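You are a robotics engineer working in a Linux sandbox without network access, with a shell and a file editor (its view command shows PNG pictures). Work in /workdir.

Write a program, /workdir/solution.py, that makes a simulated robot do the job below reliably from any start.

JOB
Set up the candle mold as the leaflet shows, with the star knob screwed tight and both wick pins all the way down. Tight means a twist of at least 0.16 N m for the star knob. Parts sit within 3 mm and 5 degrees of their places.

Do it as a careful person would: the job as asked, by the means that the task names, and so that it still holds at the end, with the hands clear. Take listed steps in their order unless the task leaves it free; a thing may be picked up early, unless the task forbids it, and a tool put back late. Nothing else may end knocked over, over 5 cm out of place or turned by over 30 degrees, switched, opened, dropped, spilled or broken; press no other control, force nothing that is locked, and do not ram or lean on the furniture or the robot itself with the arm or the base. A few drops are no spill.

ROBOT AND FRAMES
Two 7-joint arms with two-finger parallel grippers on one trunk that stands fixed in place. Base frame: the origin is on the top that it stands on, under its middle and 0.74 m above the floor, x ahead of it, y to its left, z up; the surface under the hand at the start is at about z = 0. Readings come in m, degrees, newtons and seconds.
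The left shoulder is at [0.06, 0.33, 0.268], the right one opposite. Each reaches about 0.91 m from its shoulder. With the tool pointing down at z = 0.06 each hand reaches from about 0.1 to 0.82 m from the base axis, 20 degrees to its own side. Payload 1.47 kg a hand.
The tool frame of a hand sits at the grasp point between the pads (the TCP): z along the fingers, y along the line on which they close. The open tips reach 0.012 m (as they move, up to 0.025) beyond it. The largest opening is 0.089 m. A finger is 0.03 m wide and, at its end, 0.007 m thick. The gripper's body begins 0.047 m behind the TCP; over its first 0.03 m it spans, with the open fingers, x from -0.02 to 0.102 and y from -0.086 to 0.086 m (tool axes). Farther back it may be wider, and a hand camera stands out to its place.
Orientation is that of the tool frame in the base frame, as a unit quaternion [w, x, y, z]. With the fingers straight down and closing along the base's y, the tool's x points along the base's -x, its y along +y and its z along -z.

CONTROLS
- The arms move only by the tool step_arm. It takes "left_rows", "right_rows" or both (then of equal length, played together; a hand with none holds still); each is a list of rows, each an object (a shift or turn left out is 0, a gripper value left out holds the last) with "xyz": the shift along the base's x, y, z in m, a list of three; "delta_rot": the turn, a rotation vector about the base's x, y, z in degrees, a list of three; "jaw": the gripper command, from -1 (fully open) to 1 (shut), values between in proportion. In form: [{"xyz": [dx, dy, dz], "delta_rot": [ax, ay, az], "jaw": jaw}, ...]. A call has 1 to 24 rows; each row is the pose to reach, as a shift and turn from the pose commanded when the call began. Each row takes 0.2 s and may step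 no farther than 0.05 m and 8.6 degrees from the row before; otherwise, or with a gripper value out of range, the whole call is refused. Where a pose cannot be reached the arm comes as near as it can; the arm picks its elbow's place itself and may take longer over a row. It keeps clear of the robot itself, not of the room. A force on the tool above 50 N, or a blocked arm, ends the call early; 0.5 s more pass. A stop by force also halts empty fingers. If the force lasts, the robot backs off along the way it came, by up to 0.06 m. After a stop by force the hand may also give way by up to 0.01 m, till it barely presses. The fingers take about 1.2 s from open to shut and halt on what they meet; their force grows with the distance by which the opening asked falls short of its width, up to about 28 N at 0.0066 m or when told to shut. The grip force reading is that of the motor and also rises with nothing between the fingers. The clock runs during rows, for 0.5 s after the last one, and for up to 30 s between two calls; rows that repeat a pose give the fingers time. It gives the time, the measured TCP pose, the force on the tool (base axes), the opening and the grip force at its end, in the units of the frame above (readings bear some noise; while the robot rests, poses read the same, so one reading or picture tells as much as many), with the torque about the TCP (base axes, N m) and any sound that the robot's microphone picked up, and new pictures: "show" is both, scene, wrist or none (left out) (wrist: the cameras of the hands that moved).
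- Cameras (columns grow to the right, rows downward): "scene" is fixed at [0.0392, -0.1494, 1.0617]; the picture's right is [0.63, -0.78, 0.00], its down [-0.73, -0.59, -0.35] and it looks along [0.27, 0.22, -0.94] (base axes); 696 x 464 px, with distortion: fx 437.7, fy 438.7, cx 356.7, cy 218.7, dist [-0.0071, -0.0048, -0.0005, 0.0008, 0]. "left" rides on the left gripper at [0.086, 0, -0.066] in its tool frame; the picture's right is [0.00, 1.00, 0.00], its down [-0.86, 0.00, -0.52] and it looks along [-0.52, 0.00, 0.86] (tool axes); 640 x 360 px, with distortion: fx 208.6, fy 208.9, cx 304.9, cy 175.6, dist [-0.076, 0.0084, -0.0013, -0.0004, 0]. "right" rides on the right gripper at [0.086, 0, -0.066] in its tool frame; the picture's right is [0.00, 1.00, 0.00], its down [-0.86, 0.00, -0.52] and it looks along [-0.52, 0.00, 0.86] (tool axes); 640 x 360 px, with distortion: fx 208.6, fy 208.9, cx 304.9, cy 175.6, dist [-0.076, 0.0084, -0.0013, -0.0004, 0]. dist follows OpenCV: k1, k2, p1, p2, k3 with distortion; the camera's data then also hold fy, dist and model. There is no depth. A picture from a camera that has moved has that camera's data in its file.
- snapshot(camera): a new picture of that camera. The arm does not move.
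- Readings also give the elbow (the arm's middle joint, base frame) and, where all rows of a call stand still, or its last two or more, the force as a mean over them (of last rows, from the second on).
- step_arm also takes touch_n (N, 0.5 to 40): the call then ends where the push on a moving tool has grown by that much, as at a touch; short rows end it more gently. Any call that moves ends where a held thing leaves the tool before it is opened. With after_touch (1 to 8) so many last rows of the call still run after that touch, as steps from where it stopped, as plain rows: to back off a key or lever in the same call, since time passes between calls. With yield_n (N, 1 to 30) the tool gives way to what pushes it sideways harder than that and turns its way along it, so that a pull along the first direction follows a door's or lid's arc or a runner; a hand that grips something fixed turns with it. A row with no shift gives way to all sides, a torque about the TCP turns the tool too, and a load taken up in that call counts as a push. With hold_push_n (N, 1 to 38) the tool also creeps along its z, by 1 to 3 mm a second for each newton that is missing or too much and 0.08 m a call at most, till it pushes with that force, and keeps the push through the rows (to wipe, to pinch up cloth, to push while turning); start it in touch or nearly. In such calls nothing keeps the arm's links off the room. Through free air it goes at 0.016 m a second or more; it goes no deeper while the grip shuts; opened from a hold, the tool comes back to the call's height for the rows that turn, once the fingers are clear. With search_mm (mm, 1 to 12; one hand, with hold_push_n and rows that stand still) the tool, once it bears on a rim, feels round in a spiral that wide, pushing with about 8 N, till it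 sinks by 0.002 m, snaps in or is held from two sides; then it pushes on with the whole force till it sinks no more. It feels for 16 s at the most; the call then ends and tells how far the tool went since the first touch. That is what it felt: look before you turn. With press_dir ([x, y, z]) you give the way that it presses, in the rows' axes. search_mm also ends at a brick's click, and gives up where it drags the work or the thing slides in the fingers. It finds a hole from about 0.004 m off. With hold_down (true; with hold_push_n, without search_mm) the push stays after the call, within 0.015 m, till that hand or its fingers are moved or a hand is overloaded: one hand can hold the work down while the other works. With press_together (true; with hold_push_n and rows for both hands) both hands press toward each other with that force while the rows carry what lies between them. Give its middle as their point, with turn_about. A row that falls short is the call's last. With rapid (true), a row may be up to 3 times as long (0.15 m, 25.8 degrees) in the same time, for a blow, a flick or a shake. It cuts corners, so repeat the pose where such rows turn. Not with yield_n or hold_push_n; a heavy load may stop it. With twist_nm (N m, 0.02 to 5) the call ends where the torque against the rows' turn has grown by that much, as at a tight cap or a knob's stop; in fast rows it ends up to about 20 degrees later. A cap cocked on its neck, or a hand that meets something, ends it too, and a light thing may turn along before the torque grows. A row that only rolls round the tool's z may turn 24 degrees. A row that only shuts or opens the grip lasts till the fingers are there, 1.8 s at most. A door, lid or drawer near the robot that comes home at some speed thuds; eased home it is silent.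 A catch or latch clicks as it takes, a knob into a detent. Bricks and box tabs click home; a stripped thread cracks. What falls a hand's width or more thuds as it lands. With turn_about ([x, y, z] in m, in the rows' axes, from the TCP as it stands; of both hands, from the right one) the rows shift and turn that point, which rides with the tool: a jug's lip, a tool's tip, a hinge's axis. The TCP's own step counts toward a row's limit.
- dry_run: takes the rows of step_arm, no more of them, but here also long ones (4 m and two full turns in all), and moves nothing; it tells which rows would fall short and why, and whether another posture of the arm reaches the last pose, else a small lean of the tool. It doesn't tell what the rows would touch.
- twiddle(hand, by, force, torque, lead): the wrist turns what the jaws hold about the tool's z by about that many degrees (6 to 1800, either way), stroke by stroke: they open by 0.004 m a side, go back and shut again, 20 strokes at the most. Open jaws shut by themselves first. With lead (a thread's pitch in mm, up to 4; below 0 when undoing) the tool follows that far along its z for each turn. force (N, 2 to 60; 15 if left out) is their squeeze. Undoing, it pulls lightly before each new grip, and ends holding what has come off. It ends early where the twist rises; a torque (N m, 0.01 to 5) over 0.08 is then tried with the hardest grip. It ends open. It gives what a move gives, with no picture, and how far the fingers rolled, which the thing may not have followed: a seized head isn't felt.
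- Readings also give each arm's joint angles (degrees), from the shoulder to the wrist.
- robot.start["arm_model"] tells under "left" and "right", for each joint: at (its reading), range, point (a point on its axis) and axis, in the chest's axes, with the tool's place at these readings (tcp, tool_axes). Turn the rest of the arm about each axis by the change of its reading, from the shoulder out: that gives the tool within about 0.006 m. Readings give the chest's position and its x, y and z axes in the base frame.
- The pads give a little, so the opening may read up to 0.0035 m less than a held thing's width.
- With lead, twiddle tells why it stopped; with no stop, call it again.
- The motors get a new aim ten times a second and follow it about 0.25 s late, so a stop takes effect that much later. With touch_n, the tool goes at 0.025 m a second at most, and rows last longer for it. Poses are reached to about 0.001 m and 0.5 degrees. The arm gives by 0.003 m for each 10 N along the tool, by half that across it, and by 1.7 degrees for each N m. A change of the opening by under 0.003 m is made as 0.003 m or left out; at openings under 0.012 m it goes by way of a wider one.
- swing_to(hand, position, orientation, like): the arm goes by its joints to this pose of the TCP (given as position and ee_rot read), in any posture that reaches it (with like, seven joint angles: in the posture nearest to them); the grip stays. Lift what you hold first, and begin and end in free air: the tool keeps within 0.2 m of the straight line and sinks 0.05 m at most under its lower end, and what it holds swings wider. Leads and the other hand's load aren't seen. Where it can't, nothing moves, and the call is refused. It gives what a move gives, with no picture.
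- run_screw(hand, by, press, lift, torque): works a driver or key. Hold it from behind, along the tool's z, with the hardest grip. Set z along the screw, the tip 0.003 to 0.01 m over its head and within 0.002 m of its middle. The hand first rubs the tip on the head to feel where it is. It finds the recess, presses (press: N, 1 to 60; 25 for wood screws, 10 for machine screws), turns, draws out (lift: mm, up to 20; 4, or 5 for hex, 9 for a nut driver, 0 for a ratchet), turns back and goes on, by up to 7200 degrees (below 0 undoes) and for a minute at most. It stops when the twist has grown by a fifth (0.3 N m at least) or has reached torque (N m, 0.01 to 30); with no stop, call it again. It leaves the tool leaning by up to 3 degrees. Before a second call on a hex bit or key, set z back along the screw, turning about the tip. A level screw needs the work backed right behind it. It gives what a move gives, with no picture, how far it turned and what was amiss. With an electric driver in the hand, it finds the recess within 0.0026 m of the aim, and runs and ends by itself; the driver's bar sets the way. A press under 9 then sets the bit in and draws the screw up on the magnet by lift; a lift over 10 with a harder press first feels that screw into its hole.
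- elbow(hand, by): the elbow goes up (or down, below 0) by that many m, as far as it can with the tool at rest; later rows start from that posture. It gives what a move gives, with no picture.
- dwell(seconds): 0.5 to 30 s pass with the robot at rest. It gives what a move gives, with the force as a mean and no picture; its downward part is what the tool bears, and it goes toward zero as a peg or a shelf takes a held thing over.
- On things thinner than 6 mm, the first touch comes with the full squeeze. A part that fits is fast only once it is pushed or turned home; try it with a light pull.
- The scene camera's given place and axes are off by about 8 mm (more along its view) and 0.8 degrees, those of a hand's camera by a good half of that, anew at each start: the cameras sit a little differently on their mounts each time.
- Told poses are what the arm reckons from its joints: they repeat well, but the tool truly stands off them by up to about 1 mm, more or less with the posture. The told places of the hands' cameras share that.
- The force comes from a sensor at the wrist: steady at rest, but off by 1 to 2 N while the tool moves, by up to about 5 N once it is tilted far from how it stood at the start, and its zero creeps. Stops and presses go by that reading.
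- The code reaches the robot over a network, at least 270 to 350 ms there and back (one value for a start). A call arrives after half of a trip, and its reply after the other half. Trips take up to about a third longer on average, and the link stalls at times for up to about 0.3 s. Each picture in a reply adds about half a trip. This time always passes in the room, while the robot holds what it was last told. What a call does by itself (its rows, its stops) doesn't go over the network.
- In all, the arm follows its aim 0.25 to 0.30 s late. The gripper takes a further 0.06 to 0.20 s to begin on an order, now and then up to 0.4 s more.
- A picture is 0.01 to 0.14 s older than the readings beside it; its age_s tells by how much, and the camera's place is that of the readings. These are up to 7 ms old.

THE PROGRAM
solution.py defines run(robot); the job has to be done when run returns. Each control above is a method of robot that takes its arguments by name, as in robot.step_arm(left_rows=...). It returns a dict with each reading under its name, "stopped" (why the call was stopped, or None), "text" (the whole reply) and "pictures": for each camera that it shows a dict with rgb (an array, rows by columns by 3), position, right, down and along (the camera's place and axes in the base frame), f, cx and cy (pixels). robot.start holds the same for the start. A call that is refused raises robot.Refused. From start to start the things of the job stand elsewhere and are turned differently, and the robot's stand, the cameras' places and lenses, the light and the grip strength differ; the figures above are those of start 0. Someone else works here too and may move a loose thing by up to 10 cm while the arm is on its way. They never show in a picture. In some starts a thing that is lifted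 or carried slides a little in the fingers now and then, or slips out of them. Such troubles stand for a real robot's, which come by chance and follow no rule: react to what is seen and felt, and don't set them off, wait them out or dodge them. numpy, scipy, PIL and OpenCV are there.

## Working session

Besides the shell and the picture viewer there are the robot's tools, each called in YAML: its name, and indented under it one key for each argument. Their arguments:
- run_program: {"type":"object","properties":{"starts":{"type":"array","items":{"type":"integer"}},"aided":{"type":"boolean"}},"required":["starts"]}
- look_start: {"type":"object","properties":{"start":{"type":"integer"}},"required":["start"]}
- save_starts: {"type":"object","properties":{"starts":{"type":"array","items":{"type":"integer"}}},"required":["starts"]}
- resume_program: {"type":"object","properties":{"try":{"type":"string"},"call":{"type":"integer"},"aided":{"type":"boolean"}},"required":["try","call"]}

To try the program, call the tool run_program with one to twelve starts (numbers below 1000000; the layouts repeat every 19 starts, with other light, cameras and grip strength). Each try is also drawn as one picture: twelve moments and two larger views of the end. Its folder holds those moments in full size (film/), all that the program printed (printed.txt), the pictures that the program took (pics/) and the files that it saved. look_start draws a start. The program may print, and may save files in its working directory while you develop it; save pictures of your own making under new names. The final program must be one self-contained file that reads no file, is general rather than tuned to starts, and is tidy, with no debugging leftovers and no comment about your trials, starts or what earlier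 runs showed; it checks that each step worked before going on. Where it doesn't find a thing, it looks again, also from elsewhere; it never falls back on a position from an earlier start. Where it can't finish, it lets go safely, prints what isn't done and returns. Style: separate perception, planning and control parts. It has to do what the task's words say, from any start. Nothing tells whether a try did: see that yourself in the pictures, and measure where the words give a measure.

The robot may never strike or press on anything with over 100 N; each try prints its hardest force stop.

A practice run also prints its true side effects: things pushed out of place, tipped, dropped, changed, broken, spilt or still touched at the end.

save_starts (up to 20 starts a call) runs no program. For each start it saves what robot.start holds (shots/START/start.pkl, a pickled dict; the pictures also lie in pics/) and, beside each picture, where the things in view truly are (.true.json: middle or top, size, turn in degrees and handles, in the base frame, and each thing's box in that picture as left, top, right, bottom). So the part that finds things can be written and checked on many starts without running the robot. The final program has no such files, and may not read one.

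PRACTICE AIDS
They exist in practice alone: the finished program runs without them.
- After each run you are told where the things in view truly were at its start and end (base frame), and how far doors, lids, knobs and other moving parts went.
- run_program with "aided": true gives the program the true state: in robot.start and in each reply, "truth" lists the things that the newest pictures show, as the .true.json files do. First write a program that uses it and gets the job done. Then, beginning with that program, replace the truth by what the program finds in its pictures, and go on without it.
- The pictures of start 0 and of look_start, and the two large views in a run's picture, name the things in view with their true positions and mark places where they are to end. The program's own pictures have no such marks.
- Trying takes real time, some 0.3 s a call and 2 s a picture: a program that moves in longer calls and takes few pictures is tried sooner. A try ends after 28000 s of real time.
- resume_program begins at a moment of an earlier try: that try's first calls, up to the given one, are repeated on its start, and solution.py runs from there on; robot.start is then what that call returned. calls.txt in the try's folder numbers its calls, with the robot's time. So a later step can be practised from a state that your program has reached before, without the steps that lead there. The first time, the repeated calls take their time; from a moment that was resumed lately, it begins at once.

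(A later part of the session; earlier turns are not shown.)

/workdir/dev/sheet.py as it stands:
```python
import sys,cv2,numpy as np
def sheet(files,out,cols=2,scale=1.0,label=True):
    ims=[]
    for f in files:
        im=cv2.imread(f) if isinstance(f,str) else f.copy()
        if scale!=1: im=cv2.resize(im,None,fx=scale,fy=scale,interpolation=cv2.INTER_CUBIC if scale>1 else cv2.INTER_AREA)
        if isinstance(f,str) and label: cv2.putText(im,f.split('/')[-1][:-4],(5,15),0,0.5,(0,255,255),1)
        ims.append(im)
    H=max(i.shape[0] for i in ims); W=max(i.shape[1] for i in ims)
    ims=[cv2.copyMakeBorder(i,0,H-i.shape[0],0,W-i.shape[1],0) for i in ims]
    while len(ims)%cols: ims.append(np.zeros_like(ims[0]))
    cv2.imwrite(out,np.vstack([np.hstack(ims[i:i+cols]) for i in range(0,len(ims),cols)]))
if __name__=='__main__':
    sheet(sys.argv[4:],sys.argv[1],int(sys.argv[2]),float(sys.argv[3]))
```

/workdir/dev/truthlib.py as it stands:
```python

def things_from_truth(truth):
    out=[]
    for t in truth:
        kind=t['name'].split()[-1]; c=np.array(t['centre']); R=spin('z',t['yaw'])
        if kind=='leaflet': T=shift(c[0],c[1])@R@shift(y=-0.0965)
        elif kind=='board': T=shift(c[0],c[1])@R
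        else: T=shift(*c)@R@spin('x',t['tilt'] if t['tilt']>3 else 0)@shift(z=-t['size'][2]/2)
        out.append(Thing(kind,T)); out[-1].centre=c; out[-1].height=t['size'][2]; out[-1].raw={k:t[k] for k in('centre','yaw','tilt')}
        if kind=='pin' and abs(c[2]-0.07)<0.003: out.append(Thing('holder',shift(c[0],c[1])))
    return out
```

```bash
cd /workdir; cat dev/src/20_perception.py; cat dev/src/38_planner.py
```

```text
# ======================================================================================================
# Perception
# ======================================================================================================

MAT_COLOUR = np.array([0.62, 1.0, 0.955], np.float32)
MOUNT_DOUBT = spread(0.005, 0.6)
PROBE_STEP = 0.5
TIP_OVERHANG = 0.6


def paint_match(paint, colours):
    """How well colours, scaled so that the mat has MAT_COLOUR, match a paint or "not" a paint: from 0 to 1."""
    if paint.startswith("not "):
        return 1 - paint_match(paint[4:], colours)
    red, green, blue = np.moveaxis(colours, -1, 0)
    top = np.maximum(np.maximum(red, green), blue) + 0.08
    cool, warm = (green - red) / top, (green - blue) / top
    if paint == "mat":
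        return ramp(cool, 0.12, 0.26) * ramp(warm, -0.2, -0.1)
    if paint == "red":
        return ramp(cool, -0.25, -0.45) * ramp(warm, 0.25, 0.15)
    if paint == "yellow":
        return ramp(warm, 0.2, 0.35) * ramp(cool, -0.45, -0.3)
    if paint == "blue":
        return ramp(warm, -0.1, -0.22) * ramp(cool, 0.1, 0.2)
    if paint == "pale":
        return ramp(top, 1.1, 1.4) * ramp(cool, 0.22, 0.12) * ramp(warm - cool, 0.2, 0.1)
    if paint == "slate":
        bluish = ramp(warm - cool, 0.03, -0.05) * ramp(top, 1.6, 1.3) * ramp(warm, -0.3, -0.2)
        black = np.maximum(ramp(top, 0.55, 0.4) * ramp(warm - cool, 0.2, 0.1), ramp(top, 0.36, 0.26))
        return ramp(cool, 0.26, 0.18) * np.maximum(bluish, black)
    if paint == "dark":
        return np.maximum(ramp(top, 0.9, 0.6) * ramp(cool, 0.26, 0.18), ramp(top, 0.5, 0.35))
    raise ValueError(paint)


@dataclass(eq=False)
class Mount:
    """A hand camera's given place in the tool frame, and the correction of its pose with the doubt about that."""
    place: np.ndarray
    pose: np.ndarray = field(default_factory=frame)
    doubt: np.ndarray = field(default_factory=MOUNT_DOUBT.copy)


class View:
    """One picture of a hand's camera."""

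    def __init__(self, picture, mount, tool, opening):
        self.mount = mount
        self.given = frame(np.array([picture[axis] for axis in ("right", "down", "along")]).T, carry(tool, mount.place))
        self.focal = np.array([picture["f"], picture.get("fy", picture["f"])])
        self.centre = np.array([picture["cx"], picture["cy"]])
        self.lens = picture.get("dist", [0.0] * 5)
        self.hand = [solid.at(tool) for solid in hand_solids(opening)]
        self.rgb = np.ascontiguousarray(picture["rgb"])
        sparse = self.rgb[::4, ::4].reshape(-1, 3).astype(np.float32)
        green = sparse[:, 1]
        mat = (green - sparse[:, 0] > 0.2 * (green + 10)) & (np.abs(green - sparse[:, 2]) < 0.25 * green)
        self.gain = MAT_COLOUR / np.median(sparse[mat], 0) if mat.mean() > 0.02 else np.float32(1 / 110)

    @property
    def camera(self):
        return self.given @ self.mount.pose

    def pixels(self, points):
        local = carry(invert(self.camera), points)
        x, y = np.clip(local[..., :2] / np.maximum(local[..., 2:], 1e-4), -4, 4).T
        k1, k2, p1, p2, k3 = self.lens
        square = x * x + y * y
        scale = 1 + square * (k1 + square * (k2 + square * k3))
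        return np.stack([x * scale + 2 * p1 * x * y + p2 * (square + 2 * x * x),
                         y * scale + 2 * p2 * x * y + p1 * (square + 2 * y * y)]).T * self.focal + self.centre

    def sees(self, points, solids):
        """Which points lie in the picture and are hidden neither by the hand nor by the solids."""
        pixels, eye = self.pixels(points), self.camera[:3, 3]
        seen = ((pixels > 3) & (pixels < np.array(self.rgb.shape[1::-1]) - 4)).all(1)
        if seen.any():
            sight = unit(points[seen].mean(0) - eye)
            width = np.arccos(np.clip((unit(points[seen] - eye) @ sight).min(), -1, 1))
            for solid in self.hand + solids:
                away, size = solid.pose[:3, 3] - eye, np.linalg.norm(solid.half)
                distance = np.linalg.norm(away)
                if size > distance or np.arccos(away @ sight / distance) < width + np.arcsin(size / distance):
                    seen[seen] = ~solid.blocks(eye, points[seen])
        return seen

    def colours(self, pixels):
        """The scaled colours at a two-dimensional array of pixels."""
        return cv2.remap(self.rgb, pixels.astype(np.float32), None, cv2.INTER_LINEAR,
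                         borderMode=cv2.BORDER_REPLICATE) * self.gain


def walk_round(corners, flat, spacing):
    """Evenly spaced places on a closed line: as points in space, their directions and points in the picture."""
    lengths = np.linalg.norm(np.roll(flat, -1, 0) - flat, axis=1) + 1e-9
    ends = np.cumsum(lengths)
    count = int(np.clip(ends[-1] / spacing, 8, 240))
    places = (np.arange(count) + 0.5) * ends[-1] / count
    side = np.searchsorted(ends, places)
    share = ((ends[side] - places) / lengths[side])[:, None]
    ahead = (side + 1) % len(corners)
    return (share * corners[side] + (1 - share) * corners[ahead], unit(corners[ahead] - corners[side]),
            share * flat[side] + (1 - share) * flat[ahead])


def contour(view, kind, pose):
    """The edges that a part shows: points, their directions, points on their inner side, and their paints."""
    to_camera, pixel = invert(view.camera), 1 / view.focal[0]
    hulls, edges = [], []

    def flatten(points):
        local = carry(to_camera, points)
        return local[:, :2] / np.maximum(local[:, 2:], 0.005)

    for paint, lump in LUMPS[kind]:
        points = carry(pose, lump)
        flat = flatten(points)
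        hull = cv2.convexHull(np.float32(flat * 1000), returnPoints=False)[:, 0]
        hulls.append((paint, points[hull], flat[hull]))
    for paint, corners, flat in hulls:
        points, directions, places = walk_round(corners, flat, 2.5 * pixel)
        outer = np.ones(len(points), bool)
        for _, _, other in hulls:
            if other is not flat:
                outward = unit(np.roll(other, -1, 0) - other)[:, ::-1] * (1, -1)
                outer &= (places @ outward.T - (other * outward).sum(1)).max(1) > 0.5 * pixel
        edges.append((points[outer], directions[outer], 0 * points[outer] + corners.mean(0), [paint] * outer.sum()))
    for rim, face, side in RIMS.get(kind, []):
        corners = carry(pose, rim)
        if face * pose[:3, 2] @ unit(view.camera[:3, 3] - corners.mean(0)) > 0.2:
            points, directions, _ = walk_round(corners, flatten(corners), 2.5 * pixel)
            inner = points + 0.001 * side * np.cross(pose[:3, 2], directions)
            edges.append((points, directions, inner, ["rim"] * len(points)))
    return [np.concatenate(column) for column in zip(*edges)]


def find_edges(view, kind, pose, solids, reach):
    """Looks for a part's edges within reach (pixels) of where its pose puts them.

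    Returns the edge points, how each moves across its edge in the picture (pixels per m), how far off it
    was found, and how sure that is.
    """
    points, directions, inner, paints = contour(view, kind, pose)
    seen = view.sees(points, solids)
    if kind == "knob":  # Its edges do not show against the fingers, which are as dark.
        seen &= view.sees(points + 0.04 * unit(points - view.camera[:3, 3]), [])
    if seen.sum() < 4:
        return np.zeros((0, 3)), np.zeros((0, 3)), np.zeros(0), np.zeros(0)
    points, directions, inner, paints = points[seen], directions[seen], inner[seen], paints[seen]
    pixels = view.pixels(points)
    slopes = np.stack([view.pixels(points + 1e-5 * axis) - pixels for axis in np.eye(3)], -1) / 1e-5
    along = unit(np.einsum("nij,nj->ni", slopes, directions))
    normals = along[:, ::-1] * (1, -1)
    normals *= np.sign(np.einsum("ni,nij,nj->n", normals, slopes, points - inner))[:, None]
    steps = np.arange(-reach - 2, reach + 2.01, PROBE_STEP)
    probes = pixels[:, None] + steps[:, None] * normals[:, None]
    profile = sum(view.colours(probes + beside * along[:, None]) for beside in (-0.7, 0, 0.7)) / 3
    change = profile[:, 5:-3] - profile[:, 3:-5]
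    inside, outside, steps = profile[:, :-8], profile[:, 8:], steps[4:-4]
    strength = np.linalg.norm(change, axis=2)
    sure = 0.6 * ramp(strength, 0.04, 0.2)
    for paint in set(paints) - {"metal"}:
        rows = paints == paint
        if paint == "rim":
            strength[rows] = np.maximum(-change[rows].sum(2) / np.sqrt(3), 0)
            sure[rows] = ramp(strength[rows], 0.04, 0.3)
        else:
            sure[rows] = np.max([paint_match(option, inside[rows]) * (1 - paint_match(option, outside[rows]))
                                 for option in paint.split(" or ")], 0)
        if paint == "slate":  # Its dark sides take on the hue of what they mirror.
            light_in, light_out = inside[rows].max(2), outside[rows].max(2)
            sure[rows] = np.maximum(sure[rows], 0.7 * ramp(light_in, 0.6, 0.45) * ramp(light_out - light_in, 0.1, 0.3))
    peaks = (strength[:, 1:-1] >= strength[:, :-2]) & (strength[:, 1:-1] >= strength[:, 2:])
    merit = peaks * (np.sqrt(strength) * sure * np.exp(-0.7 * (steps / reach) ** 2))[:, 1:-1]
    rows, best = np.arange(len(points)), merit.argmax(1) + 1
    before, peak, after = (strength[rows, best + i] for i in (-1, 0, 1))
    offsets = steps[best] + PROBE_STEP * np.clip(0.5 * (after - before) / (2 * peak - before - after + 1e-6), -1, 1)
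    return points, np.einsum("ni,nij->nj", normals, slopes), offsets, sure[rows, best] * (merit.max(1) > 0)


def stripes(view, thing, solids):
    """How clearly narrow stripes cross the faces of a guess at the yoke that should be plain: from 0 to 1."""
    strongest = 0.0
    for line, normal in PLAIN_ON_YOKE:
        points = carry(thing.pose, line)
        facing = unit(view.camera[:3, 3] - points) @ thing.pose[:3, :3] @ normal > 0.5
        light = view.colours(view.pixels(points)[None])[0].sum(1) + 0.1
        contrast = np.abs(light / median_filter(light, 15) - 1)
        strongest = max(strongest, (contrast * minimum_filter(facing & view.sees(points, solids), 11)).max())
    return ramp(strongest, 0.08, 0.18)


def bore(view, thing, solids):
    """How clearly a guess at the knob shows the hub and its bore where the plain top should be: from 0 to 1."""
    points = carry(thing.pose, lathe(*((radius, KNOB_TOP) for radius in (0.003, 0.006, 0.009))))
    light = view.colours(view.pixels(points)[None])[0].sum(1)[view.sees(points, solids)]
    facing = thing.pose[:3, 2] @ unit(view.camera[:3, 3] - thing.middle) > 0.5
    return ramp(light.std() / (light.mean() + 0.3), 0.15, 0.28) if facing and len(light) > 24 else 0.0


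def wooden(view, thing, solids):
    """How clearly a guess at a lying tube shows the hue of the boards instead: from 0 to 1."""
    if abs(thing.tilt - 90) > 30:
        return 0.0
    points = carry(thing.pose, lattice((-0.008, 0.008), (-0.008, 0.008), np.arange(0.015, 0.07, 0.005)))
    red, _, blue = view.colours(view.pixels(points)[None])[0].T
    hues = ((red - blue) / (red + 0.08))[view.sees(points, solids)]
    return ramp(np.median(hues), 0.06, 0.12) if len(hues) else 0.0


FLAWS = {"yoke": stripes, "knob": bore, "tube": wooden}


def fit(things, views, others, reaches, mounts=()):
    """Moves the things (and corrects the given camera mounts) till their edges match the views.

    Each pose starts from its doubt and ends with a smaller one. Returns for each thing the share of its edges
    that were confirmed, and how many edges it should show.
    """
    unknowns = list(things) + list(mounts)
    slot = {item: np.arange(6) + 6 * i for i, item in enumerate(unknowns)}
    prior = block_diag(*[np.linalg.inv(item.doubt) for item in unknowns])
    total = np.zeros(len(prior))
    for reach in reaches:
        blocks = []
        pivots = {item: item.middle if item in things else np.zeros(3) for item in unknowns}
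        members = [(thing, kind, pose, [solid.at(pose) for solid in SOLIDS[kind]])
                   for thing in list(things) + [other for other in others if other not in things]
                   for kind, pose in thing.members()]
        for view, (thing, kind, pose, own) in itertools.product(views, members):
            if thing in things:
                solids = [solid for member in members if member[3] is not own for solid in member[3]]
                points, slopes, offsets, sure = find_edges(view, kind, pose, solids, reach)
                jacobian, columns = np.hstack([slopes, np.cross(points - pivots[thing], slopes)]), slot[thing]
                if view.mount in mounts:
                    axes, eye = view.given[:3, :3], view.given[:3, 3]
                    jacobian = np.hstack([jacobian, -slopes @ axes, -np.cross(points - eye, slopes) @ axes])
                    columns = np.r_[columns, slot[view.mount]]
                blocks.append((thing, columns, jacobian, offsets, sure))
        step = np.zeros(len(prior))
        for scale in np.array([0.6, 0.4, 0.25, 0.25]) * reach:
            normal, pull = prior.copy(), -prior @ total
            for _, columns, jacobian, offsets, sure in blocks:
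                weights = sure / (1 + ((offsets - jacobian @ step[columns]) / max(scale, 0.6)) ** 2) ** 2
                # Blur makes all edges of a part seem a little too far out or in; that share is left aside.
                weighted = jacobian.T * weights
                weighted -= np.outer(weighted.sum(1), weights) / (weights.sum() + 12)
                normal[np.ix_(columns, columns)] += weighted @ jacobian
                pull[columns] += weighted @ offsets
            step = np.linalg.solve(normal, pull)
        total += step
        for item in unknowns:
            item.pose = nudged(item.pose, step[slot[item]], pivots[item])
    doubt, confirmed, shown = np.linalg.inv(normal), dict.fromkeys(things, 0.0), dict.fromkeys(things, 0)
    for item in unknowns:
        item.doubt = doubt[np.ix_(slot[item], slot[item])]
    for thing, columns, jacobian, offsets, sure in blocks:
        confirmed[thing] += sure @ np.exp(-(offsets - jacobian @ step[columns]) ** 2 / 2)
        shown[thing] += len(sure)
    return [(confirmed[thing] / max(shown[thing], 1), shown[thing]) for thing in things]


def swivel_to_tip(view, pose, hinge):
    """A held pin's pose, turned about its head round the hinge till its tip is where the view shows it.

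    The camera looks along the plane of that swivel, so only the end of the shaft tells of it.
    """
    head = carry(pose, (0, 0, HEAD_BOTTOM + 0.01))
    hinge = hinge * np.sign(np.cross(hinge, pose[:3, 2]) @ (head - view.camera[:3, 3]))
    poses = np.array([nudged(pose, np.r_[0, 0, 0, angle * hinge], head)
                      for angle in np.radians(np.arange(-14, 14, 0.1))])
    tips = view.pixels(poses[:, :3, 3])
    along, middle = unit(tips[-1] - tips[0]), tips[len(tips) // 2]
    places = (tips - middle) @ along
    steps = np.arange(places[0] - 12, places[-1] + 5, 0.25)
    beside = np.array([-3.5, 0, 3.5])[:, None, None] * along[::-1] * (1, -1)
    left, centre, right = view.colours(middle + steps[:, None] * along + beside)
    ridge = np.minimum(np.linalg.norm(centre - left, axis=1), np.linalg.norm(centre - right, axis=1))
    level = np.convolve(ridge, np.ones(8) / 8, "same")
    before = np.min([np.interp(places - back, steps, level) for back in range(2, 11)], 0)
    fall = before / (np.interp(places + 2.5, steps, level) + 0.1)
    if fall.max() < 2:
        return pose
    rough = places[fall > 0.8 * fall.max()].mean()
    near = np.abs(steps - rough) < 3
    inner, outer = np.interp(rough + np.array([-3, 3]), steps, level)
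    end = steps[near][0] + 0.25 * ramp(ridge[near], outer, inner).sum()
    return poses[np.abs(places + TIP_OVERHANG - end).argmin()]


THREAD_START = 150.0
STOPOVER_COST, HIGHEST_COST = 1.5, 40
OPEN_PLACE = np.array([0.45, -0.2, 0.0])

# An overturned part is let go in one of these attitudes: (least tilt that counts as overturned, attitudes).
RIGHTING = {"seal": (100, list(spin("y", (55, 62)))), "yoke": (60, [spin("y", 90)]),
            "knob": (100, [spin("y", 88) @ spin("z", 30)])}
FREE_TURN = {"seal": 180, "tube": 45, "yoke": 90, "knob": 45, "pin": 45}

# Places from which the left hand looks over the table, and the right one mirrored: (x, y, yaw, pitch).
LOOKOUTS = ((0.32, 0.2, 0, 15), (0.5, 0.0, -90, 15))
MORE_LOOKOUTS = ((0.4, 0.3, 90, 15), (0.55, 0.1, 0, 15), (0.4, 0.1, 160, 10))
LOOKOUT_HEIGHT = 0.38


def downward(x, y, z, yaw, pitch=0.0):
    return shift(x, y, z) @ spin("z", yaw) @ spin("x", 180) @ spin("y", pitch)


@dataclass
class Goal:
    """Where a part is to be put: into its seat, or down on the mat, turned by up to some angle, to be taken anew."""
    pose: np.ndarray
    on_mold: bool
    free_turn: float = 180.0


@dataclass
class Transfer:
    cost: float
    part: Thing
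    grasp: Grasp
    take: Visit
    goal: Goal


class Planner:
    """Chooses arms, grasps and ways for the scene as it is known."""

    def __init__(self, arms, scene, joints_of):
        self.arms, self.scene, self.joints_of = arms, scene, joints_of
        self.unseen = []
        self.setbacks = Counter()
        self.rest = {}
        for side, arm in arms.items():
            postures = arm.postures(downward(0.2, 0.6 * OUTWARD[side], 0.40, 60 * OUTWARD[side]))
            self.rest[side] = postures[arm.strain(postures).argmin()]

    def space(self, side, without=None, other_joints=None):
        """What an arm has to avoid, with the other arm at rest unless its joints are given."""
        solids = [solid for thing in self.scene.things if thing not in (without, self.scene.held)
                  for solid in thing.solids()]
        return Space(self.arms[side], solids + self.unseen, self.arms[OTHER[side]],
                     self.rest[OTHER[side]] if other_joints is None else other_joints)

    def posture(self, side, pose):
        """The easiest free posture for a tool pose, or None."""
        postures = self.arms[side].postures(pose)
        if len(postures):
            postures = postures[self.space(side).path_gaps(postures, FULL_OPENING) > 0.005]
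        return postures[self.arms[side].strain(postures).argmin()] if len(postures) else None

    def high_views(self, side, lookouts):
        for x, y, yaw, pitch in lookouts:
            yield self.posture(side, downward(x, y * OUTWARD[side], LOOKOUT_HEIGHT, yaw * OUTWARD[side], pitch))

    def round_views(self, side, middle):
        """Postures that look at a point on the table from three sides."""
        for turn in bearing(middle - self.arms[side].shoulder) + np.array([-100, 0, 100]):
            postures = (self.posture(side, downward(*middle[:2], z, turn) @ shift(-0.03)) for z in (0.2, 0.27))
            yield from itertools.islice((joints for joints in postures if joints is not None), 1)

    def put(self, side, part, grasp, goal, joints):
        """The visit that puts a held part at its goal, or None.

        The knob has to sit in line with the wrist. If the fingers are in the way, a part may be let go
        a little over the mat, and a pin a little over its seat.
        """
        screwing = goal.on_mold and part.kind == "knob"
        if screwing and not grasp.in_line:
            return None
        if goal.on_mold:
            poses = goal.pose @ twins_of(part.kind, any_turn=screwing)
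        else:
            twins, middle = goal.pose @ twins_of(part.kind, 2), Thing(part.kind, goal.pose).middle
            tools = twins @ grasp.pose
            poses = (shift(*middle) @ spin("z", np.arange(-goal.free_turn, goal.free_turn, 15))
                     @ moved(twins[np.argmin(np.abs(tools[:, 2, 1]) + tools[:, 2, 2])], -middle))
        space, gaps = self.space(side, part), [0.0]
        if part.kind == "pin" or not goal.on_mold:
            gaps += [0.008, 0.016] + [0.03, 0.045] * (part.kind == "seal")
        for gap in gaps:
            lift = 0.01 + (ENTRY_DEPTH[part.kind] - gap) * goal.on_mold
            visit = best_visit(space, part.kind, shift(z=0.003 + gap) @ poses, grasp, joints, False, lift,
                               THREAD_START * screwing)
            if visit:
                return replace(visit, cost=visit.cost + 200 * gap, gap=gap)
        return None

    def takes(self, part, stands_for=None, fineness=1):
        """The ways of taking a part: (least cost, part, grasp, a function that plans the visit)."""
        on_mold = any(np.linalg.norm((part.middle - mold.middle)[:2]) < 0.08 for mold in self.scene.of_kind("base"))
        lift = ENTRY_DEPTH[part.kind] + 0.01 if on_mold else 0.05 if part.kind == "pin" else 0.02
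        poses = part.pose @ twins_of(part.kind, 12 / fineness)
        grasps = [*usual_grasps(part.kind), *other_grasps(part.kind, 15 // fineness)]
        return [(grasp.cost + self.setbacks[part.kind, side, grasp.pitch], stands_for or part, grasp,
                 cache(partial(best_visit, space, part.kind, poses, grasp, self.joints_of(side), True, lift)))
                for side in SIDES for space in [self.space(side, stands_for or part)] for grasp in grasps]

    def transfer(self, takes, goal, limit):
        """The cheapest of the takes, if there is one under the limit, after which the part can be put at the goal."""
        best = None
        for cost, part, grasp, plan in sorted(takes, key=lambda take: take[0]):
            if cost + 1.5 > limit:
                break
            take = not (goal.on_mold and part.kind == "knob" and not grasp.in_line) and plan()
            put = take and cost + take.cost + 0.5 < limit and self.put(take.side, part, grasp, goal, take.joints)
            if put and cost + take.cost + put.cost < limit:
                best = Transfer(cost + take.cost + put.cost, part, grasp, take, goal)
                limit = best.cost
        return best

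    def stopovers(self, part, near, attitude=np.eye(4)):
        """Goals on bare mat, apart from everything and from each other, nearest to a point first.

        A part that is not upright there has its top toward the robot, give or take its free turn.
        """
        spots, lying = self.scene.bare_spots, Thing(part.kind, frame(attitude[:3, :3]))
        foot = np.r_[lying.middle[:2], lying.points()[:, 2].min()]
        for solid in self.scene.solids(part):
            spots = spots[solid.distance(spots + 0.005 * UP) > 0.05 + part.size / 2]
        while len(spots):
            spot = spots[np.linalg.norm(spots - near, axis=1).argmin()]
            spots = spots[np.linalg.norm(spots - spot, axis=1) > 0.07]
            pose = shift(*spot) @ spin("z", bearing(-spot) - bearing(attitude[:3, 2])) @ moved(lying.pose, -foot)
            yield Goal(pose, False, 180 if lying.tilt < 5 else FREE_TURN[part.kind])

    def by_stopover(self, part, takes, seat, limit):
        """The cheapest transfer that stands the part where it is easily fitted from; its cost includes that."""
        best = None
        for near in ((part.middle + seat.pose[:3, 3]) / 2, OPEN_PLACE):
            for stop in itertools.islice(self.stopovers(part, near), 4):
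                second = self.transfer(self.takes(Thing(part.kind, stop.pose), part), seat, min(limit - 3, 7))
                first = second and self.transfer(takes, stop, limit - second.cost - STOPOVER_COST)
                if first:
                    best = replace(first, cost=first.cost + second.cost + STOPOVER_COST)
                    limit = best.cost - 1
        return best

    def to_open_place(self, part, takes):
        """A transfer that turns an overturned part a good way back, or else just brings it to an open place.

        The knob is laid on its side and the yoke stood on its end. A seal is leant on its edge and tips upright.
        """
        overturned, turned = RIGHTING.get(part.kind, (180, []))
        for attitude in turned * (part.tilt > overturned) + [part.pose]:
            stops = (stop for stop in self.stopovers(part, OPEN_PLACE, attitude)
                     if np.linalg.norm(stop.pose[:2, 3] - part.pose[:2, 3]) > 0.06)
            for stop in itertools.islice(stops, 5):
                if transfer := self.transfer(takes, stop, HIGHEST_COST):
                    return transfer
        return None

    def fetch(self, parts, seat):
        """A transfer of one of the parts into the seat, or to a place from which that is easier.

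        A part that has fallen onto the mold comes first.
        """
        parts = [part for part in parts if self.scene.floor_under(part.middle[None])[0] > BOARD[2]] or parts
        for fineness in (1, 3):
            takes = {part: self.takes(part, fineness=fineness) for part in parts}
            best = self.transfer(sum(takes.values(), []), seat, HIGHEST_COST)
            for part in parts:
                if part.kind != "pin" and (best is None or best.cost > 8):
                    best = self.by_stopover(part, takes[part], seat, best.cost if best else HIGHEST_COST) or best
            for part in parts:
                best = best or self.to_open_place(part, takes[part])
            if best:
                return best
        raise Stuck(f"no way was found to take the {parts[0].kind}")
```

```bash
cd /workdir; cat dev/dbg.py dev/kn.py dev/seq.py dev/z8.py dev/x_drop2.py; tail -50 runs/042_start198/log.txt | cut -c1-260
```

```text
# ---- development only: logging
import pickle, time, traceback
LOG = open('log.txt', 'w')
def say(*a): print(*a, file=LOG, flush=True)
def r1(v, k=1000, n=1): return np.round(np.array(v, float) * k, n).tolist()
class Spy:
    def __init__(s, robot):
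        s.r = robot; s.start = robot.start; s.Refused = robot.Refused; s.state = robot.start; s.n = 0; s.calls = 0; s.truth = []
    def __getattr__(s, name):
        def call(**k):
            try: o = getattr(s.r, name)(**k)
            except s.r.Refused as e: say('   REFUSED', name, e); raise
            s.calls += 1
            if 'left_position' in o: s.state = o
            if name == 'snapshot':
                s.n += 1; s.truth = o.get('truth', [])
                pickle.dump(dict(tag='', known=s.known(), side=k['camera'], pic=o['pictures'][k['camera']], truth=s.truth, state={a: b for a, b in s.state.items() if a not in ('pictures', 'text', 'truth', 'arm_model')}), open('view%03d.pkl' % s.n, 'wb'))
                say(f'   c{s.calls} view{s.n}')
            else:
                h = k.get('hand') or ('left' if 'left_rows' in k else 'right'); rows = k.get(h + '_rows'); d = ''
                if rows: d = f"{len(rows)}x " + ' '.join(f"{a}={r1(b) if a == 'xyz' else r1(b, 1, 2)}" for a, b in rows[-1].items() if a != 'delta_rot' or np.abs(b).max() > 0.05)
                opts = {a: b for a, b in k.items() if a not in ('hand', 'position', 'orientation', 'like', 'press_dir') and not a.endswith('_rows')}
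                say(f"   c{s.calls} t{o['time_s']:.0f} {name[:5]} {h[0]} {d} {opts or ''} -> {r1(o[h + '_position'])} F{o[h + '_contact_force']} Tz{o[h + '_ft_torque'][2]} op{o[h + '_opening'] * 1000:.1f}/{o[h + '_grasp_force']:.0f} {(o['stopped'] or '')[:110]}" + (' SOUND ' + str(o.get('heard')) if o.get('heard') else ''))
            return o
        return call
def err_of(spy, thing):
    out = []
    for t in things_from_truth(spy.truth):
        if t.kind == thing.kind:
            c = carry(thing.pose, [0, 0, t.height / 2]); out.append((np.linalg.norm(c - t.centre), r1(c - t.centre), round(thing.tilt, 1), t.raw['tilt'], round((heading(thing.pose) - t.raw['yaw'] + 30) % 60 - 30, 1)))
    return min(out)[1:] if out else None
def run(robot):
    if not robot.start.get('pictures'): robot.start['pictures'] = {h: robot.snapshot(camera=h)['pictures'][h] for h in SIDES}
    spy = Spy(robot); job = Job(spy); spy.known = lambda: dict(things=[(t.kind, t.pose, t.doubt, [(f.kind, f.pose) for f in t.fitted], t is job.scene.held) for t in job.scene.things], mounts={h: (m.place, m.pose) for h, m in job.mounts.items()}, outline=job.scene.outline, bare=job.scene.bare_spots, cols=[a.shoulder for a in job.arms.values()], last=[(f.kind, f.pose) for f in job.scene.last_fitted]); plans = []; t0 = time.process_time()
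    def wrap(name, before=None, after=None):
        obj = job if hasattr(job, name) else job.hands if hasattr(job.hands, name) else job.planner
        f = getattr(obj, name)
        def g(*a):
            say('>>', name, before(*a) if before else '')
            try: o = f(*a)
            except Trouble as e: say('!!', name, type(e).__name__, e); raise
            if after: say('<<', name, after(o, *a))
            return o
        setattr(obj, name, g)
    def taking(t):
        plans.append(f'{t.part.kind[:2]}:{t.take.side[0]}{t.grasp.pitch}' + '*' * (not t.goal.on_mold)); return plans[-1], round(float(t.cost), 1)
    wrap('take', taking); wrap('deliver'); wrap('set_down'); wrap('search', None, lambda o, need: [(t.kind, r1(t.middle, n=0), round(t.tilt)) for t in job.scene.things if t.kind in ('base', need[0])] + [job.steps_left()[:1]]); wrap('insert'); wrap('screw_down', None, lambda o, *a: o); wrap('fetch', None, lambda o, *a: round(time.process_time() - t0))
    wrap('lower', None, lambda o, *a: round(o * 1000, 1)); wrap('start_thread', None, lambda o, a: o); wrap('sight', None, lambda o, *a: (r1(o[:3, 3]), r1(job.hold.place[:3, 3])))
    wrap('survey', None, lambda o: [(t.kind, r1(t.pose[:3, 3], n=0), round(t.tilt)) for t in job.scene.things])
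    shares, fits, scene = {}, [], job.scene
    follow, measure_on, best_guess, plain_fit = scene.follow, scene.measure_on, scene.best_guess, fit
    def spy_follow(thing, view, old):
        o = follow(thing, view, old); shares[old] = o[0]; return o
    def spy_on(mold, part, *a):
        share, pose = measure_on(mold, part, *a); T = invert(mold.pose @ part.pose) @ pose
        say('report', part.kind, round(share, 2), r1(T[:3, 3]), round(angle_between(T[:3, 2], UP), 1)); return share, pose
    def spy_fit(things, *a):
        o = plain_fit(things, *a)
        if len(things) == 1 and scene.held and things[0].kind == scene.held.kind: fits.append(round(float(o[0][0]), 2))
        return o
    scene.follow, scene.measure_on, globals()['fit'] = spy_follow, spy_on, spy_fit
    wrap('look_at', None, lambda o, t, *a: (t.kind, err_of(spy, t), round(float(shares.get(t, -1)), 2)))
    wrap('check_hold', None, lambda o, v: (err_of(spy, job.scene.held), fits[-4:]))
    if 'prepare' in globals(): prepare(job, spy)
    try:
        job.assemble(); job.finish()
    except Exception:
        traceback.print_exc(file=LOG); LOG.flush(); raise
    print(' '.join(plans), 'cpu', round(time.process_time() - t0))
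from data import *
def known(run,n):
    v=pickle.load(open(f'/workdir/runs/{run}/view{n:03d}.pkl','rb')); K=v['known']
    sc=S.Scene([S.drum(0.065,0,0.33).at(S.shift(*c[:2])) for c in K['cols']]); sc.outline,sc.bare_spots,sc.calibrated=K['outline'],K['bare'],True
    for k,p,d,f,held in K['things']:
        sc.things.append(S.Thing(k,p,d,[S.Thing(*x) for x in f]))
        if held: sc.held=sc.things[-1]
    sc.last_fitted=[S.Thing(*x) for x in K['last']]
    M={h:S.Mount(*m) for h,m in K['mounts'].items()}
    return sc,view_of(v,M),M
from kn import *
import re
run,kind=sys.argv[1:3]; ims=[]
for n in map(int,sys.argv[3:]):
    sc,w,M=known(run,n)
    try: sc2,_,_=known(run,n+1)
    except FileNotFoundError: sc2=sc
    ps=sc2.of_kind(kind) or sc.of_kind(kind)
    p=ps[-1] if ps else sc.of_kind('base')[0]
    im=draw(w,[p],zoom=int(__import__("os").environ.get("Z",4)),box=(p.middle,int(__import__("os").environ.get("W",55)),int(__import__("os").environ.get("H",45)))); cv2.putText(im,f'{n} {(p.middle*1000).round().astype(int).tolist()} {p.tilt:.0f}',(4,18),0,0.6,(255,255,0),2); ims.append(im)
tile(ims,4,'/tmp/b.png')
from kn import *
import re
# positives: parts that truly dropped into their seats; negatives: other searches after drops
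def test(run,n,kind,end,more=()):
    sc,w,M=known(run,n); mold=sc.of_kind('base')[0]
    if sc.held: sc.things.remove(sc.held); sc.held=None
    mold.fitted=[f for f in mold.fitted if not (f.kind==kind and round(f.pose[0,3]/S.CAVITY_X)==end)]
    W=[w]+[view_of(pickle.load(open(f'/workdir/runs/{run}/view{m:03d}.pkl','rb')),M) for m in more]
    sc.update([w],mold.middle)
    seat=mold.pose@S.seat_of(kind,end)
    g=[S.Thing(kind,seat@o,S.spread((0.002,0.002,0.004),4)) for o in S.CAUGHT[kind]]
    m,g=sc.best_guess(g,W,None); T=S.invert(seat)@g.pose
    print(run,n,more,kind,end,'merit %.2f'%m,'gap %.1f'%(g.gap_to(seat)*1000),(T[:3,3]*1000).round(1),'tilt %.1f'%g.tilt)
if __name__=='__main__':
    test('040_start171',73,'pin',1); test('040_start175',55,'pin',-1); test('040_start181',53,'yoke',0); test('040_start181',53,'yoke',0,(54,55,56))
    test('040_start182',81,'pin',-1);test('040_start182',81,'pin',-1,(82,83,84,85)); test('040_start182',82,'pin',-1,(83,84,85))
    print('neg')
    test('040_start171',61,'pin',-1); test('040_start175',38,'yoke',0); test('040_start175',55,'pin',1);test('040_start182',59,'pin',-1)


# ---- practice only: lets parts fall over their seats, to try the recovery
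def prepare(job, spy):
    rng = np.random.default_rng(int(abs(job.hands.state['left_position'][0] * 1e4 + job.hands.state['right_position'][1] * 1e7)) + int(spy.start['pictures']['left']['rgb'].sum()))
    steps = [STEPS[i] for i in [4, 5, rng.choice([6, 7])] if rng.random() < 0.8]
    todo = {step: int(rng.choice([1, 1, 2])) for step in steps}
    print('drops', {f'{k}{e}': v for (k, e), v in todo.items()})
    seen = Counter(); sight = job.sight
    def new_sight(step, like):
        seen[step] += 1
        if todo.get(step) == seen[step] and not job.slipped():
            side = job.hold.side; say('## DROP', job.scene.held.kind, r1(job.hands.pose(side)[:3, 3]))
            job.hands.grip(side, job.hold.transfer.grasp.wide); job.hands.grip(side, 0)
        return sight(step, like)
    job.sight = new_sight
   c380 view130
   c381 t942 swing l   -> [500.4, -0.3, 380.3] F[-1.0, 0.6, -0.1] Tz0.04 op35.6/0 
   c382 view131
   c383 t944 swing l   -> [465.1, 264.4, 425.8] F[-0.6, 0.3, -0.1] Tz0.0 op35.6/0 
   c384 t946 swing l   -> [199.3, 600.9, 400.3] F[-0.6, 0.4, 0.0] Tz0.01 op35.6/0 
   c385 t949 swing r   -> [319.7, -200.1, 379.8] F[0.5, -0.1, 0.3] Tz0.01 op38.0/0 
   c386 view132
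   c387 t952 swing r   -> [500.4, -0.4, 380.1] F[0.4, -0.2, 0.1] Tz0.03 op38.0/0 
   c388 view133
   c389 t958 swing r   -> [400.6, -300.2, 380.0] F[0.3, -0.2, 0.2] Tz0.01 op38.0/0 
   c390 view134
   c391 t961 swing r   -> [550.3, -99.2, 380.1] F[0.4, 0.4, 0.2] Tz0.0 op38.0/0 
   c392 view135
   c393 t967 swing r   -> [400.0, -100.3, 380.3] F[0.3, -0.5, -0.1] Tz0.0 op38.0/0 
   c394 view136
   c395 t972 swing r   -> [199.7, -600.0, 400.2] F[0.2, -0.4, 0.1] Tz0.01 op38.0/0 
   c396 t975 swing l   -> [400.1, 300.2, 380.0] F[-0.6, 0.4, 0.0] Tz-0.02 op35.6/0 
   c397 view137
   c398 t978 swing l   -> [550.6, 99.5, 380.0] F[-0.7, 0.6, 0.0] Tz0.0 op35.6/0 
   c399 view138
   c400 t983 swing l   -> [399.8, 100.5, 380.4] F[-0.4, 0.3, -0.4] Tz0.0 op35.6/0 
   c401 view139
<< search [('base', [248.0, 117.0, 68.0], 0), [('yoke', 0)]]
>> search 
   c402 view140
   c403 t994 swing l   -> [320.0, 200.2, 380.1] F[-0.7, 0.5, 0.2] Tz-0.01 op35.6/0 
   c404 view141
   c405 t997 swing l   -> [500.5, -0.2, 379.1] F[-0.9, 0.6, -0.6] Tz0.05 op35.6/0 
   c406 view142
   c407 t1000 swing l   -> [461.0, 421.4, 425.3] F[-0.7, 0.6, -0.2] Tz0.01 op35.6/0 
   c408 t1003 swing l   -> [201.0, 600.4, 400.3] F[-0.7, 0.4, 0.0] Tz0.0 op35.6/0 
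   c409 t1005 swing r   -> [320.0, -199.6, 380.4] F[0.5, -0.2, -0.3] Tz0.02 op38.0/0 
   c410 view143
   c411 t1009 swing r   -> [500.2, -0.1, 380.3] F[-0.1, -0.4, -0.3] Tz0.0 op38.0/0 
   c412 view144
   c413 t1015 swing r   -> [400.5, -300.4, 380.3] F[-0.2, 0.1, 0.0] Tz0.01 op38.0/0 
   c414 view145
   c415 t1018 swing r   -> [550.0, -99.7, 379.7] F[-0.1, -0.6, 0.0] Tz0.03 op38.0/0 
   c416 view146
   c417 t1024 swing r   -> [400.0, -100.7, 380.0] F[-0.2, -0.5, -0.4] Tz0.0 op38.0/0 
   c418 view147
   c419 t1029 swing r   -> [200.1, -600.5, 400.1] F[-0.1, -0.3, -0.6] Tz0.02 op38.0/0 
   c420 t1032 swing l   -> [400.6, 300.7, 380.3] F[-0.6, 0.5, 0.2] Tz-0.01 op35.6/0 
   c421 view148
   c422 t1035 swing l   -> [549.7, 100.0, 380.0] F[-0.9, 1.0, 0.1] Tz-0.01 op35.6/0 
   c423 view149
   c424 t1041 swing l   -> [399.7, 100.7, 380.1] F[-0.3, 0.5, -0.2] Tz0.02 op35.6/0 
   c425 view150
<< search [('base', [248.0, 116.0, 68.0], 0), [('yoke', 0)]]
   c426 t1050 swing l   -> [199.7, 600.2, 400.1] F[-0.7, 0.4, 0.0] Tz0.0 op35.6/0 
```

```bash
cd /workdir; grep -n -E '^(>>|<<|!!|##|report)' runs/042_start198/log.txt | cut -c1-220 | sed -n '60,175p'; cat runs/042_start198/printed.txt | head -40; cat dev/data.py
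```

```text
134:>> search 
136:<< search [('base', [250.0, 118.0, 68.0], 0), ('seal', [220.0, 256.0, 17.0], 180), ('seal', [439.0, -359.0, 8.0], 179), [('seal', -1)]]
137:>> fetch 
138:<< fetch 351
139:>> take ('se:l-120*', 21.4)
142:>> look_at 
144:<< look_at ('seal', None, 0.89)
146:>> look_at 
148:<< look_at ('seal', None, 0.93)
153:>> check_hold 
154:<< check_hold (None, [0.26, 0.39, 0.72, 0.76])
155:>> deliver 
156:>> set_down 
162:>> check_hold 
163:<< check_hold (None, [0.71, 0.75, 0.75, 0.75])
169:>> search 
171:<< search [('base', [250.0, 118.0, 68.0], 0), ('seal', [439.0, -359.0, 8.0], 179), ('seal', [441.0, 362.0, 9.0], 178), [('seal', -1)]]
172:>> fetch 
173:<< fetch 402
174:>> take ('se:r-120*', 39.1)
177:>> look_at 
179:<< look_at ('seal', None, 0.96)
181:>> look_at 
183:<< look_at ('seal', None, 0.9)
188:>> check_hold 
189:<< check_hold (None, [0.54, 0.51, 0.69, 0.72])
190:>> deliver 
191:>> set_down 
196:>> check_hold 
197:<< check_hold (None, [0.75, 0.75, 0.76, 0.76])
203:>> search 
215:<< search [('base', [250.0, 118.0, 68.0], 0), ('seal', [441.0, 362.0, 9.0], 178), ('seal', [328.0, -341.0, 9.0], 0), [('seal', -1)]]
216:>> fetch 
217:<< fetch 408
218:>> take ('se:r0', 2.4)
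222:>> look_at 
224:<< look_at ('seal', None, 0.98)
226:>> look_at 
228:<< look_at ('seal', None, 0.94)
233:>> check_hold 
234:<< check_hold (None, [0.81, 0.82, 0.82, 0.84])
235:>> deliver 
237:>> insert 
238:>> sight 
239:>> look_at 
241:>> check_hold 
242:<< check_hold (None, [0.82, 0.83, 0.83, 0.83])
243:<< look_at ('base', None, 0.84)
244:<< sight ([262.3, 74.4, 37.1], [0.5, 0.3, 26.8])
246:>> sight 
247:>> look_at 
249:>> check_hold 
250:<< check_hold (None, [0.69, 0.68, 0.69, 0.69])
251:<< look_at ('base', None, 0.72)
252:<< sight ([263.6, 74.3, 37.3], [0.5, 0.3, 26.8])
254:>> lower 
257:<< lower 0.4
261:report seal 0.84 [0.5, -0.2, -0.5] 1.3
263:>> fetch 
264:<< fetch 439
265:>> take ('se:l-120*', 20.0)
269:>> look_at 
271:<< look_at ('seal', None, 0.82)
273:>> look_at 
275:<< look_at ('seal', None, 0.75)
280:>> check_hold 
281:<< check_hold (None, [0.75, 0.76, 0.78, 0.79])
282:>> deliver 
283:>> set_down 
288:>> check_hold 
289:<< check_hold (None, [0.7, 0.7, 0.71, 0.7])
295:>> search 
309:<< search [('base', [250.0, 118.0, 68.0], 0), ('seal', [350.0, -343.0, 9.0], 0), [('seal', 1)]]
310:>> fetch 
311:<< fetch 445
312:>> take ('se:r0', 2.7)
314:>> look_at 
316:<< look_at ('seal', None, 0.96)
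318:>> look_at 
320:<< look_at ('seal', None, 0.85)
325:>> check_hold 
326:<< check_hold (None, [0.73, 0.77, 0.78, 0.78])
327:>> deliver 
330:>> insert 
331:>> sight 
332:>> look_at 
334:>> check_hold 
335:<< check_hold (None, [0.81, 0.83, 0.83, 0.84])
336:<< look_at ('base', None, 0.87)
337:<< sight ([237.1, 161.1, 37.7], [-0.8, 0.2, 27.6])
339:>> sight 
340:>> look_at 
342:>> check_hold 
343:<< check_hold (None, [0.58, 0.57, 0.56, 0.57])
344:<< look_at ('base', None, 0.61)
345:<< sight ([236.7, 161.4, 37.8], [-0.7, 0.2, 27.7])
347:>> lower 
350:<< lower 1.3
354:report seal 0.86 [0.5, -0.2, 0.1] 0.7
356:>> fetch 
357:<< fetch 447
358:>> take ('tu:r10', 1.3)
361:>> look_at 
363:<< look_at ('tube', None, 0.79)
365:>> look_at 
367:<< look_at ('tube', None, 0.74)
372:>> check_hold 
373:<< check_hold (None, [0.67, 0.67, 0.67, 0.68])
374:>> deliver 
377:>> insert 
378:>> sight 
379:>> look_at 
381:>> check_hold 
382:<< check_hold (None, [0.58, 0.58, 0.58, 0.58])
383:<< look_at ('base', None, 0.91)
384:<< sight ([262.4, 75.3, 98.4], [-13.8, 0.3, 77.1])
drops {'yoke0': 1, 'knob0': 2}
At the seal: the left arm was stopped on its way: stopped (left hand): the held thing left the tool; the commanded pose is now the measured one.
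At the seal: the left arm was stopped on its way: stopped (left hand): the held thing left the tool; the commanded pose is now the measured one.
At the seal: things at the seal are not as they were.
At the seal: no free way was found for the right arm.
At the seal: no free way was found for the right arm.
At the seal: no free way was found for the right arm.
At the yoke: the yoke slipped out.
At the yoke: no yoke was found.
At the yoke: no yoke was found.
At the yoke: no yoke was found.
At the yoke: no yoke was found.
At the yoke: no yoke was found.
At the yoke: no yoke was found.
Not done: a yoke is not fitted, a knob is not fitted, a pin is not fitted, a pin is not fitted, the knob is not tight.
se:l-30 se:l40 se:r30 se:r-120* se:r-120* se:r-120* se:r165* se:l-120* se:r-120* se:r0 se:l-120* se:r0 tu:r10 tu:r-30 yo:r0 yo:l-30* cpu 520
import pickle,glob,sys,json,numpy as np,cv2
sys.path.insert(0,'/workdir/dev')
from sheet import sheet
np.set_printoptions(precision=4,suppress=True,linewidth=200)
def load(run):
    fs=sorted(glob.glob(f'/workdir/runs/{run}/view*.pkl'))
    return [pickle.load(open(f,'rb')) for f in fs] if fs else pickle.load(open(f'/workdir/runs/{run}/log.pkl','rb'))
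def tile(ims,cols,out):
    ims=list(ims)
    while len(ims)%cols: ims.append(np.zeros_like(ims[0]))
    cv2.imwrite(out,np.vstack([np.hstack(ims[i:i+cols]) for i in range(0,len(ims),cols)])[:,:,::-1])
RUNS=sorted(r.split('/')[-1] for r in glob.glob('/workdir/runs/009*'))
import subprocess,importlib.util
def lib():
    src=''.join(open(f).read() for f in sorted(glob.glob('/workdir/dev/'+__import__('os').environ.get('SRC','src')+'/[0-5]*.py')))+open('/workdir/dev/truthlib.py').read()
    import os,types; m=types.ModuleType('devlib'); f='/tmp/devlib%d.py'%os.getpid(); open(f,'w').write(src); sys.modules['devlib']=m; exec(compile(src,f,'exec'),m.__dict__); return m
S=lib()
def tool_of(v,side=None):
    side=side or v['side']; w,x,y,z=v['state'][side+'_ee_rot']; return S.frame(S.Rotation.from_quat([x,y,z,w]).as_matrix(),v['state'][side+'_position'])
def new_mounts(): return {h:S.Mount(np.array([0.086,0,-0.066])) for h in S.SIDES}
def view_of(v,mounts): return S.View(v['pic'],mounts[v['side']],tool_of(v),v['state'][v['side']+'_opening'])
def draw(view,things,reach=3,zoom=1,box=None,others=()):
    im=view.rgb; x0=y0=0
    if box is not None:
        c=view.pixels(box[0][None])[0]; x0=int(np.clip(c[0]-box[1],0,640-2*box[1])); y0=int(np.clip(c[1]-box[2],0,360-2*box[2])); im=im[y0:y0+2*box[2],x0:x0+2*box[1]]
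    im=cv2.resize(im,None,fx=zoom,fy=zoom,interpolation=cv2.INTER_CUBIC)
    mem=[(t,k,p,[s.at(p) for s in S.SOLIDS[k]]) for t in list(things)+[o for o in others if o not in things] for k,p in t.members()]
    for t,k,p,own in mem:
        if k=='holder' or t not in things: continue
        P,sl,off,sure=S.find_edges(view,k,p,[s for m in mem if m[3] is not own for s in m[3]],reach)
        if len(P):
            for u,o,s in zip((view.pixels(P)-(x0,y0)+0.5)*zoom-0.5,off,sure):
                good=s*np.exp(-o*o/2); cv2.circle(im,tuple(np.round(u).astype(int).tolist()),int(zoom>2),(0,255,0) if good>0.4 else (255,0,255),-1)
    return im
```

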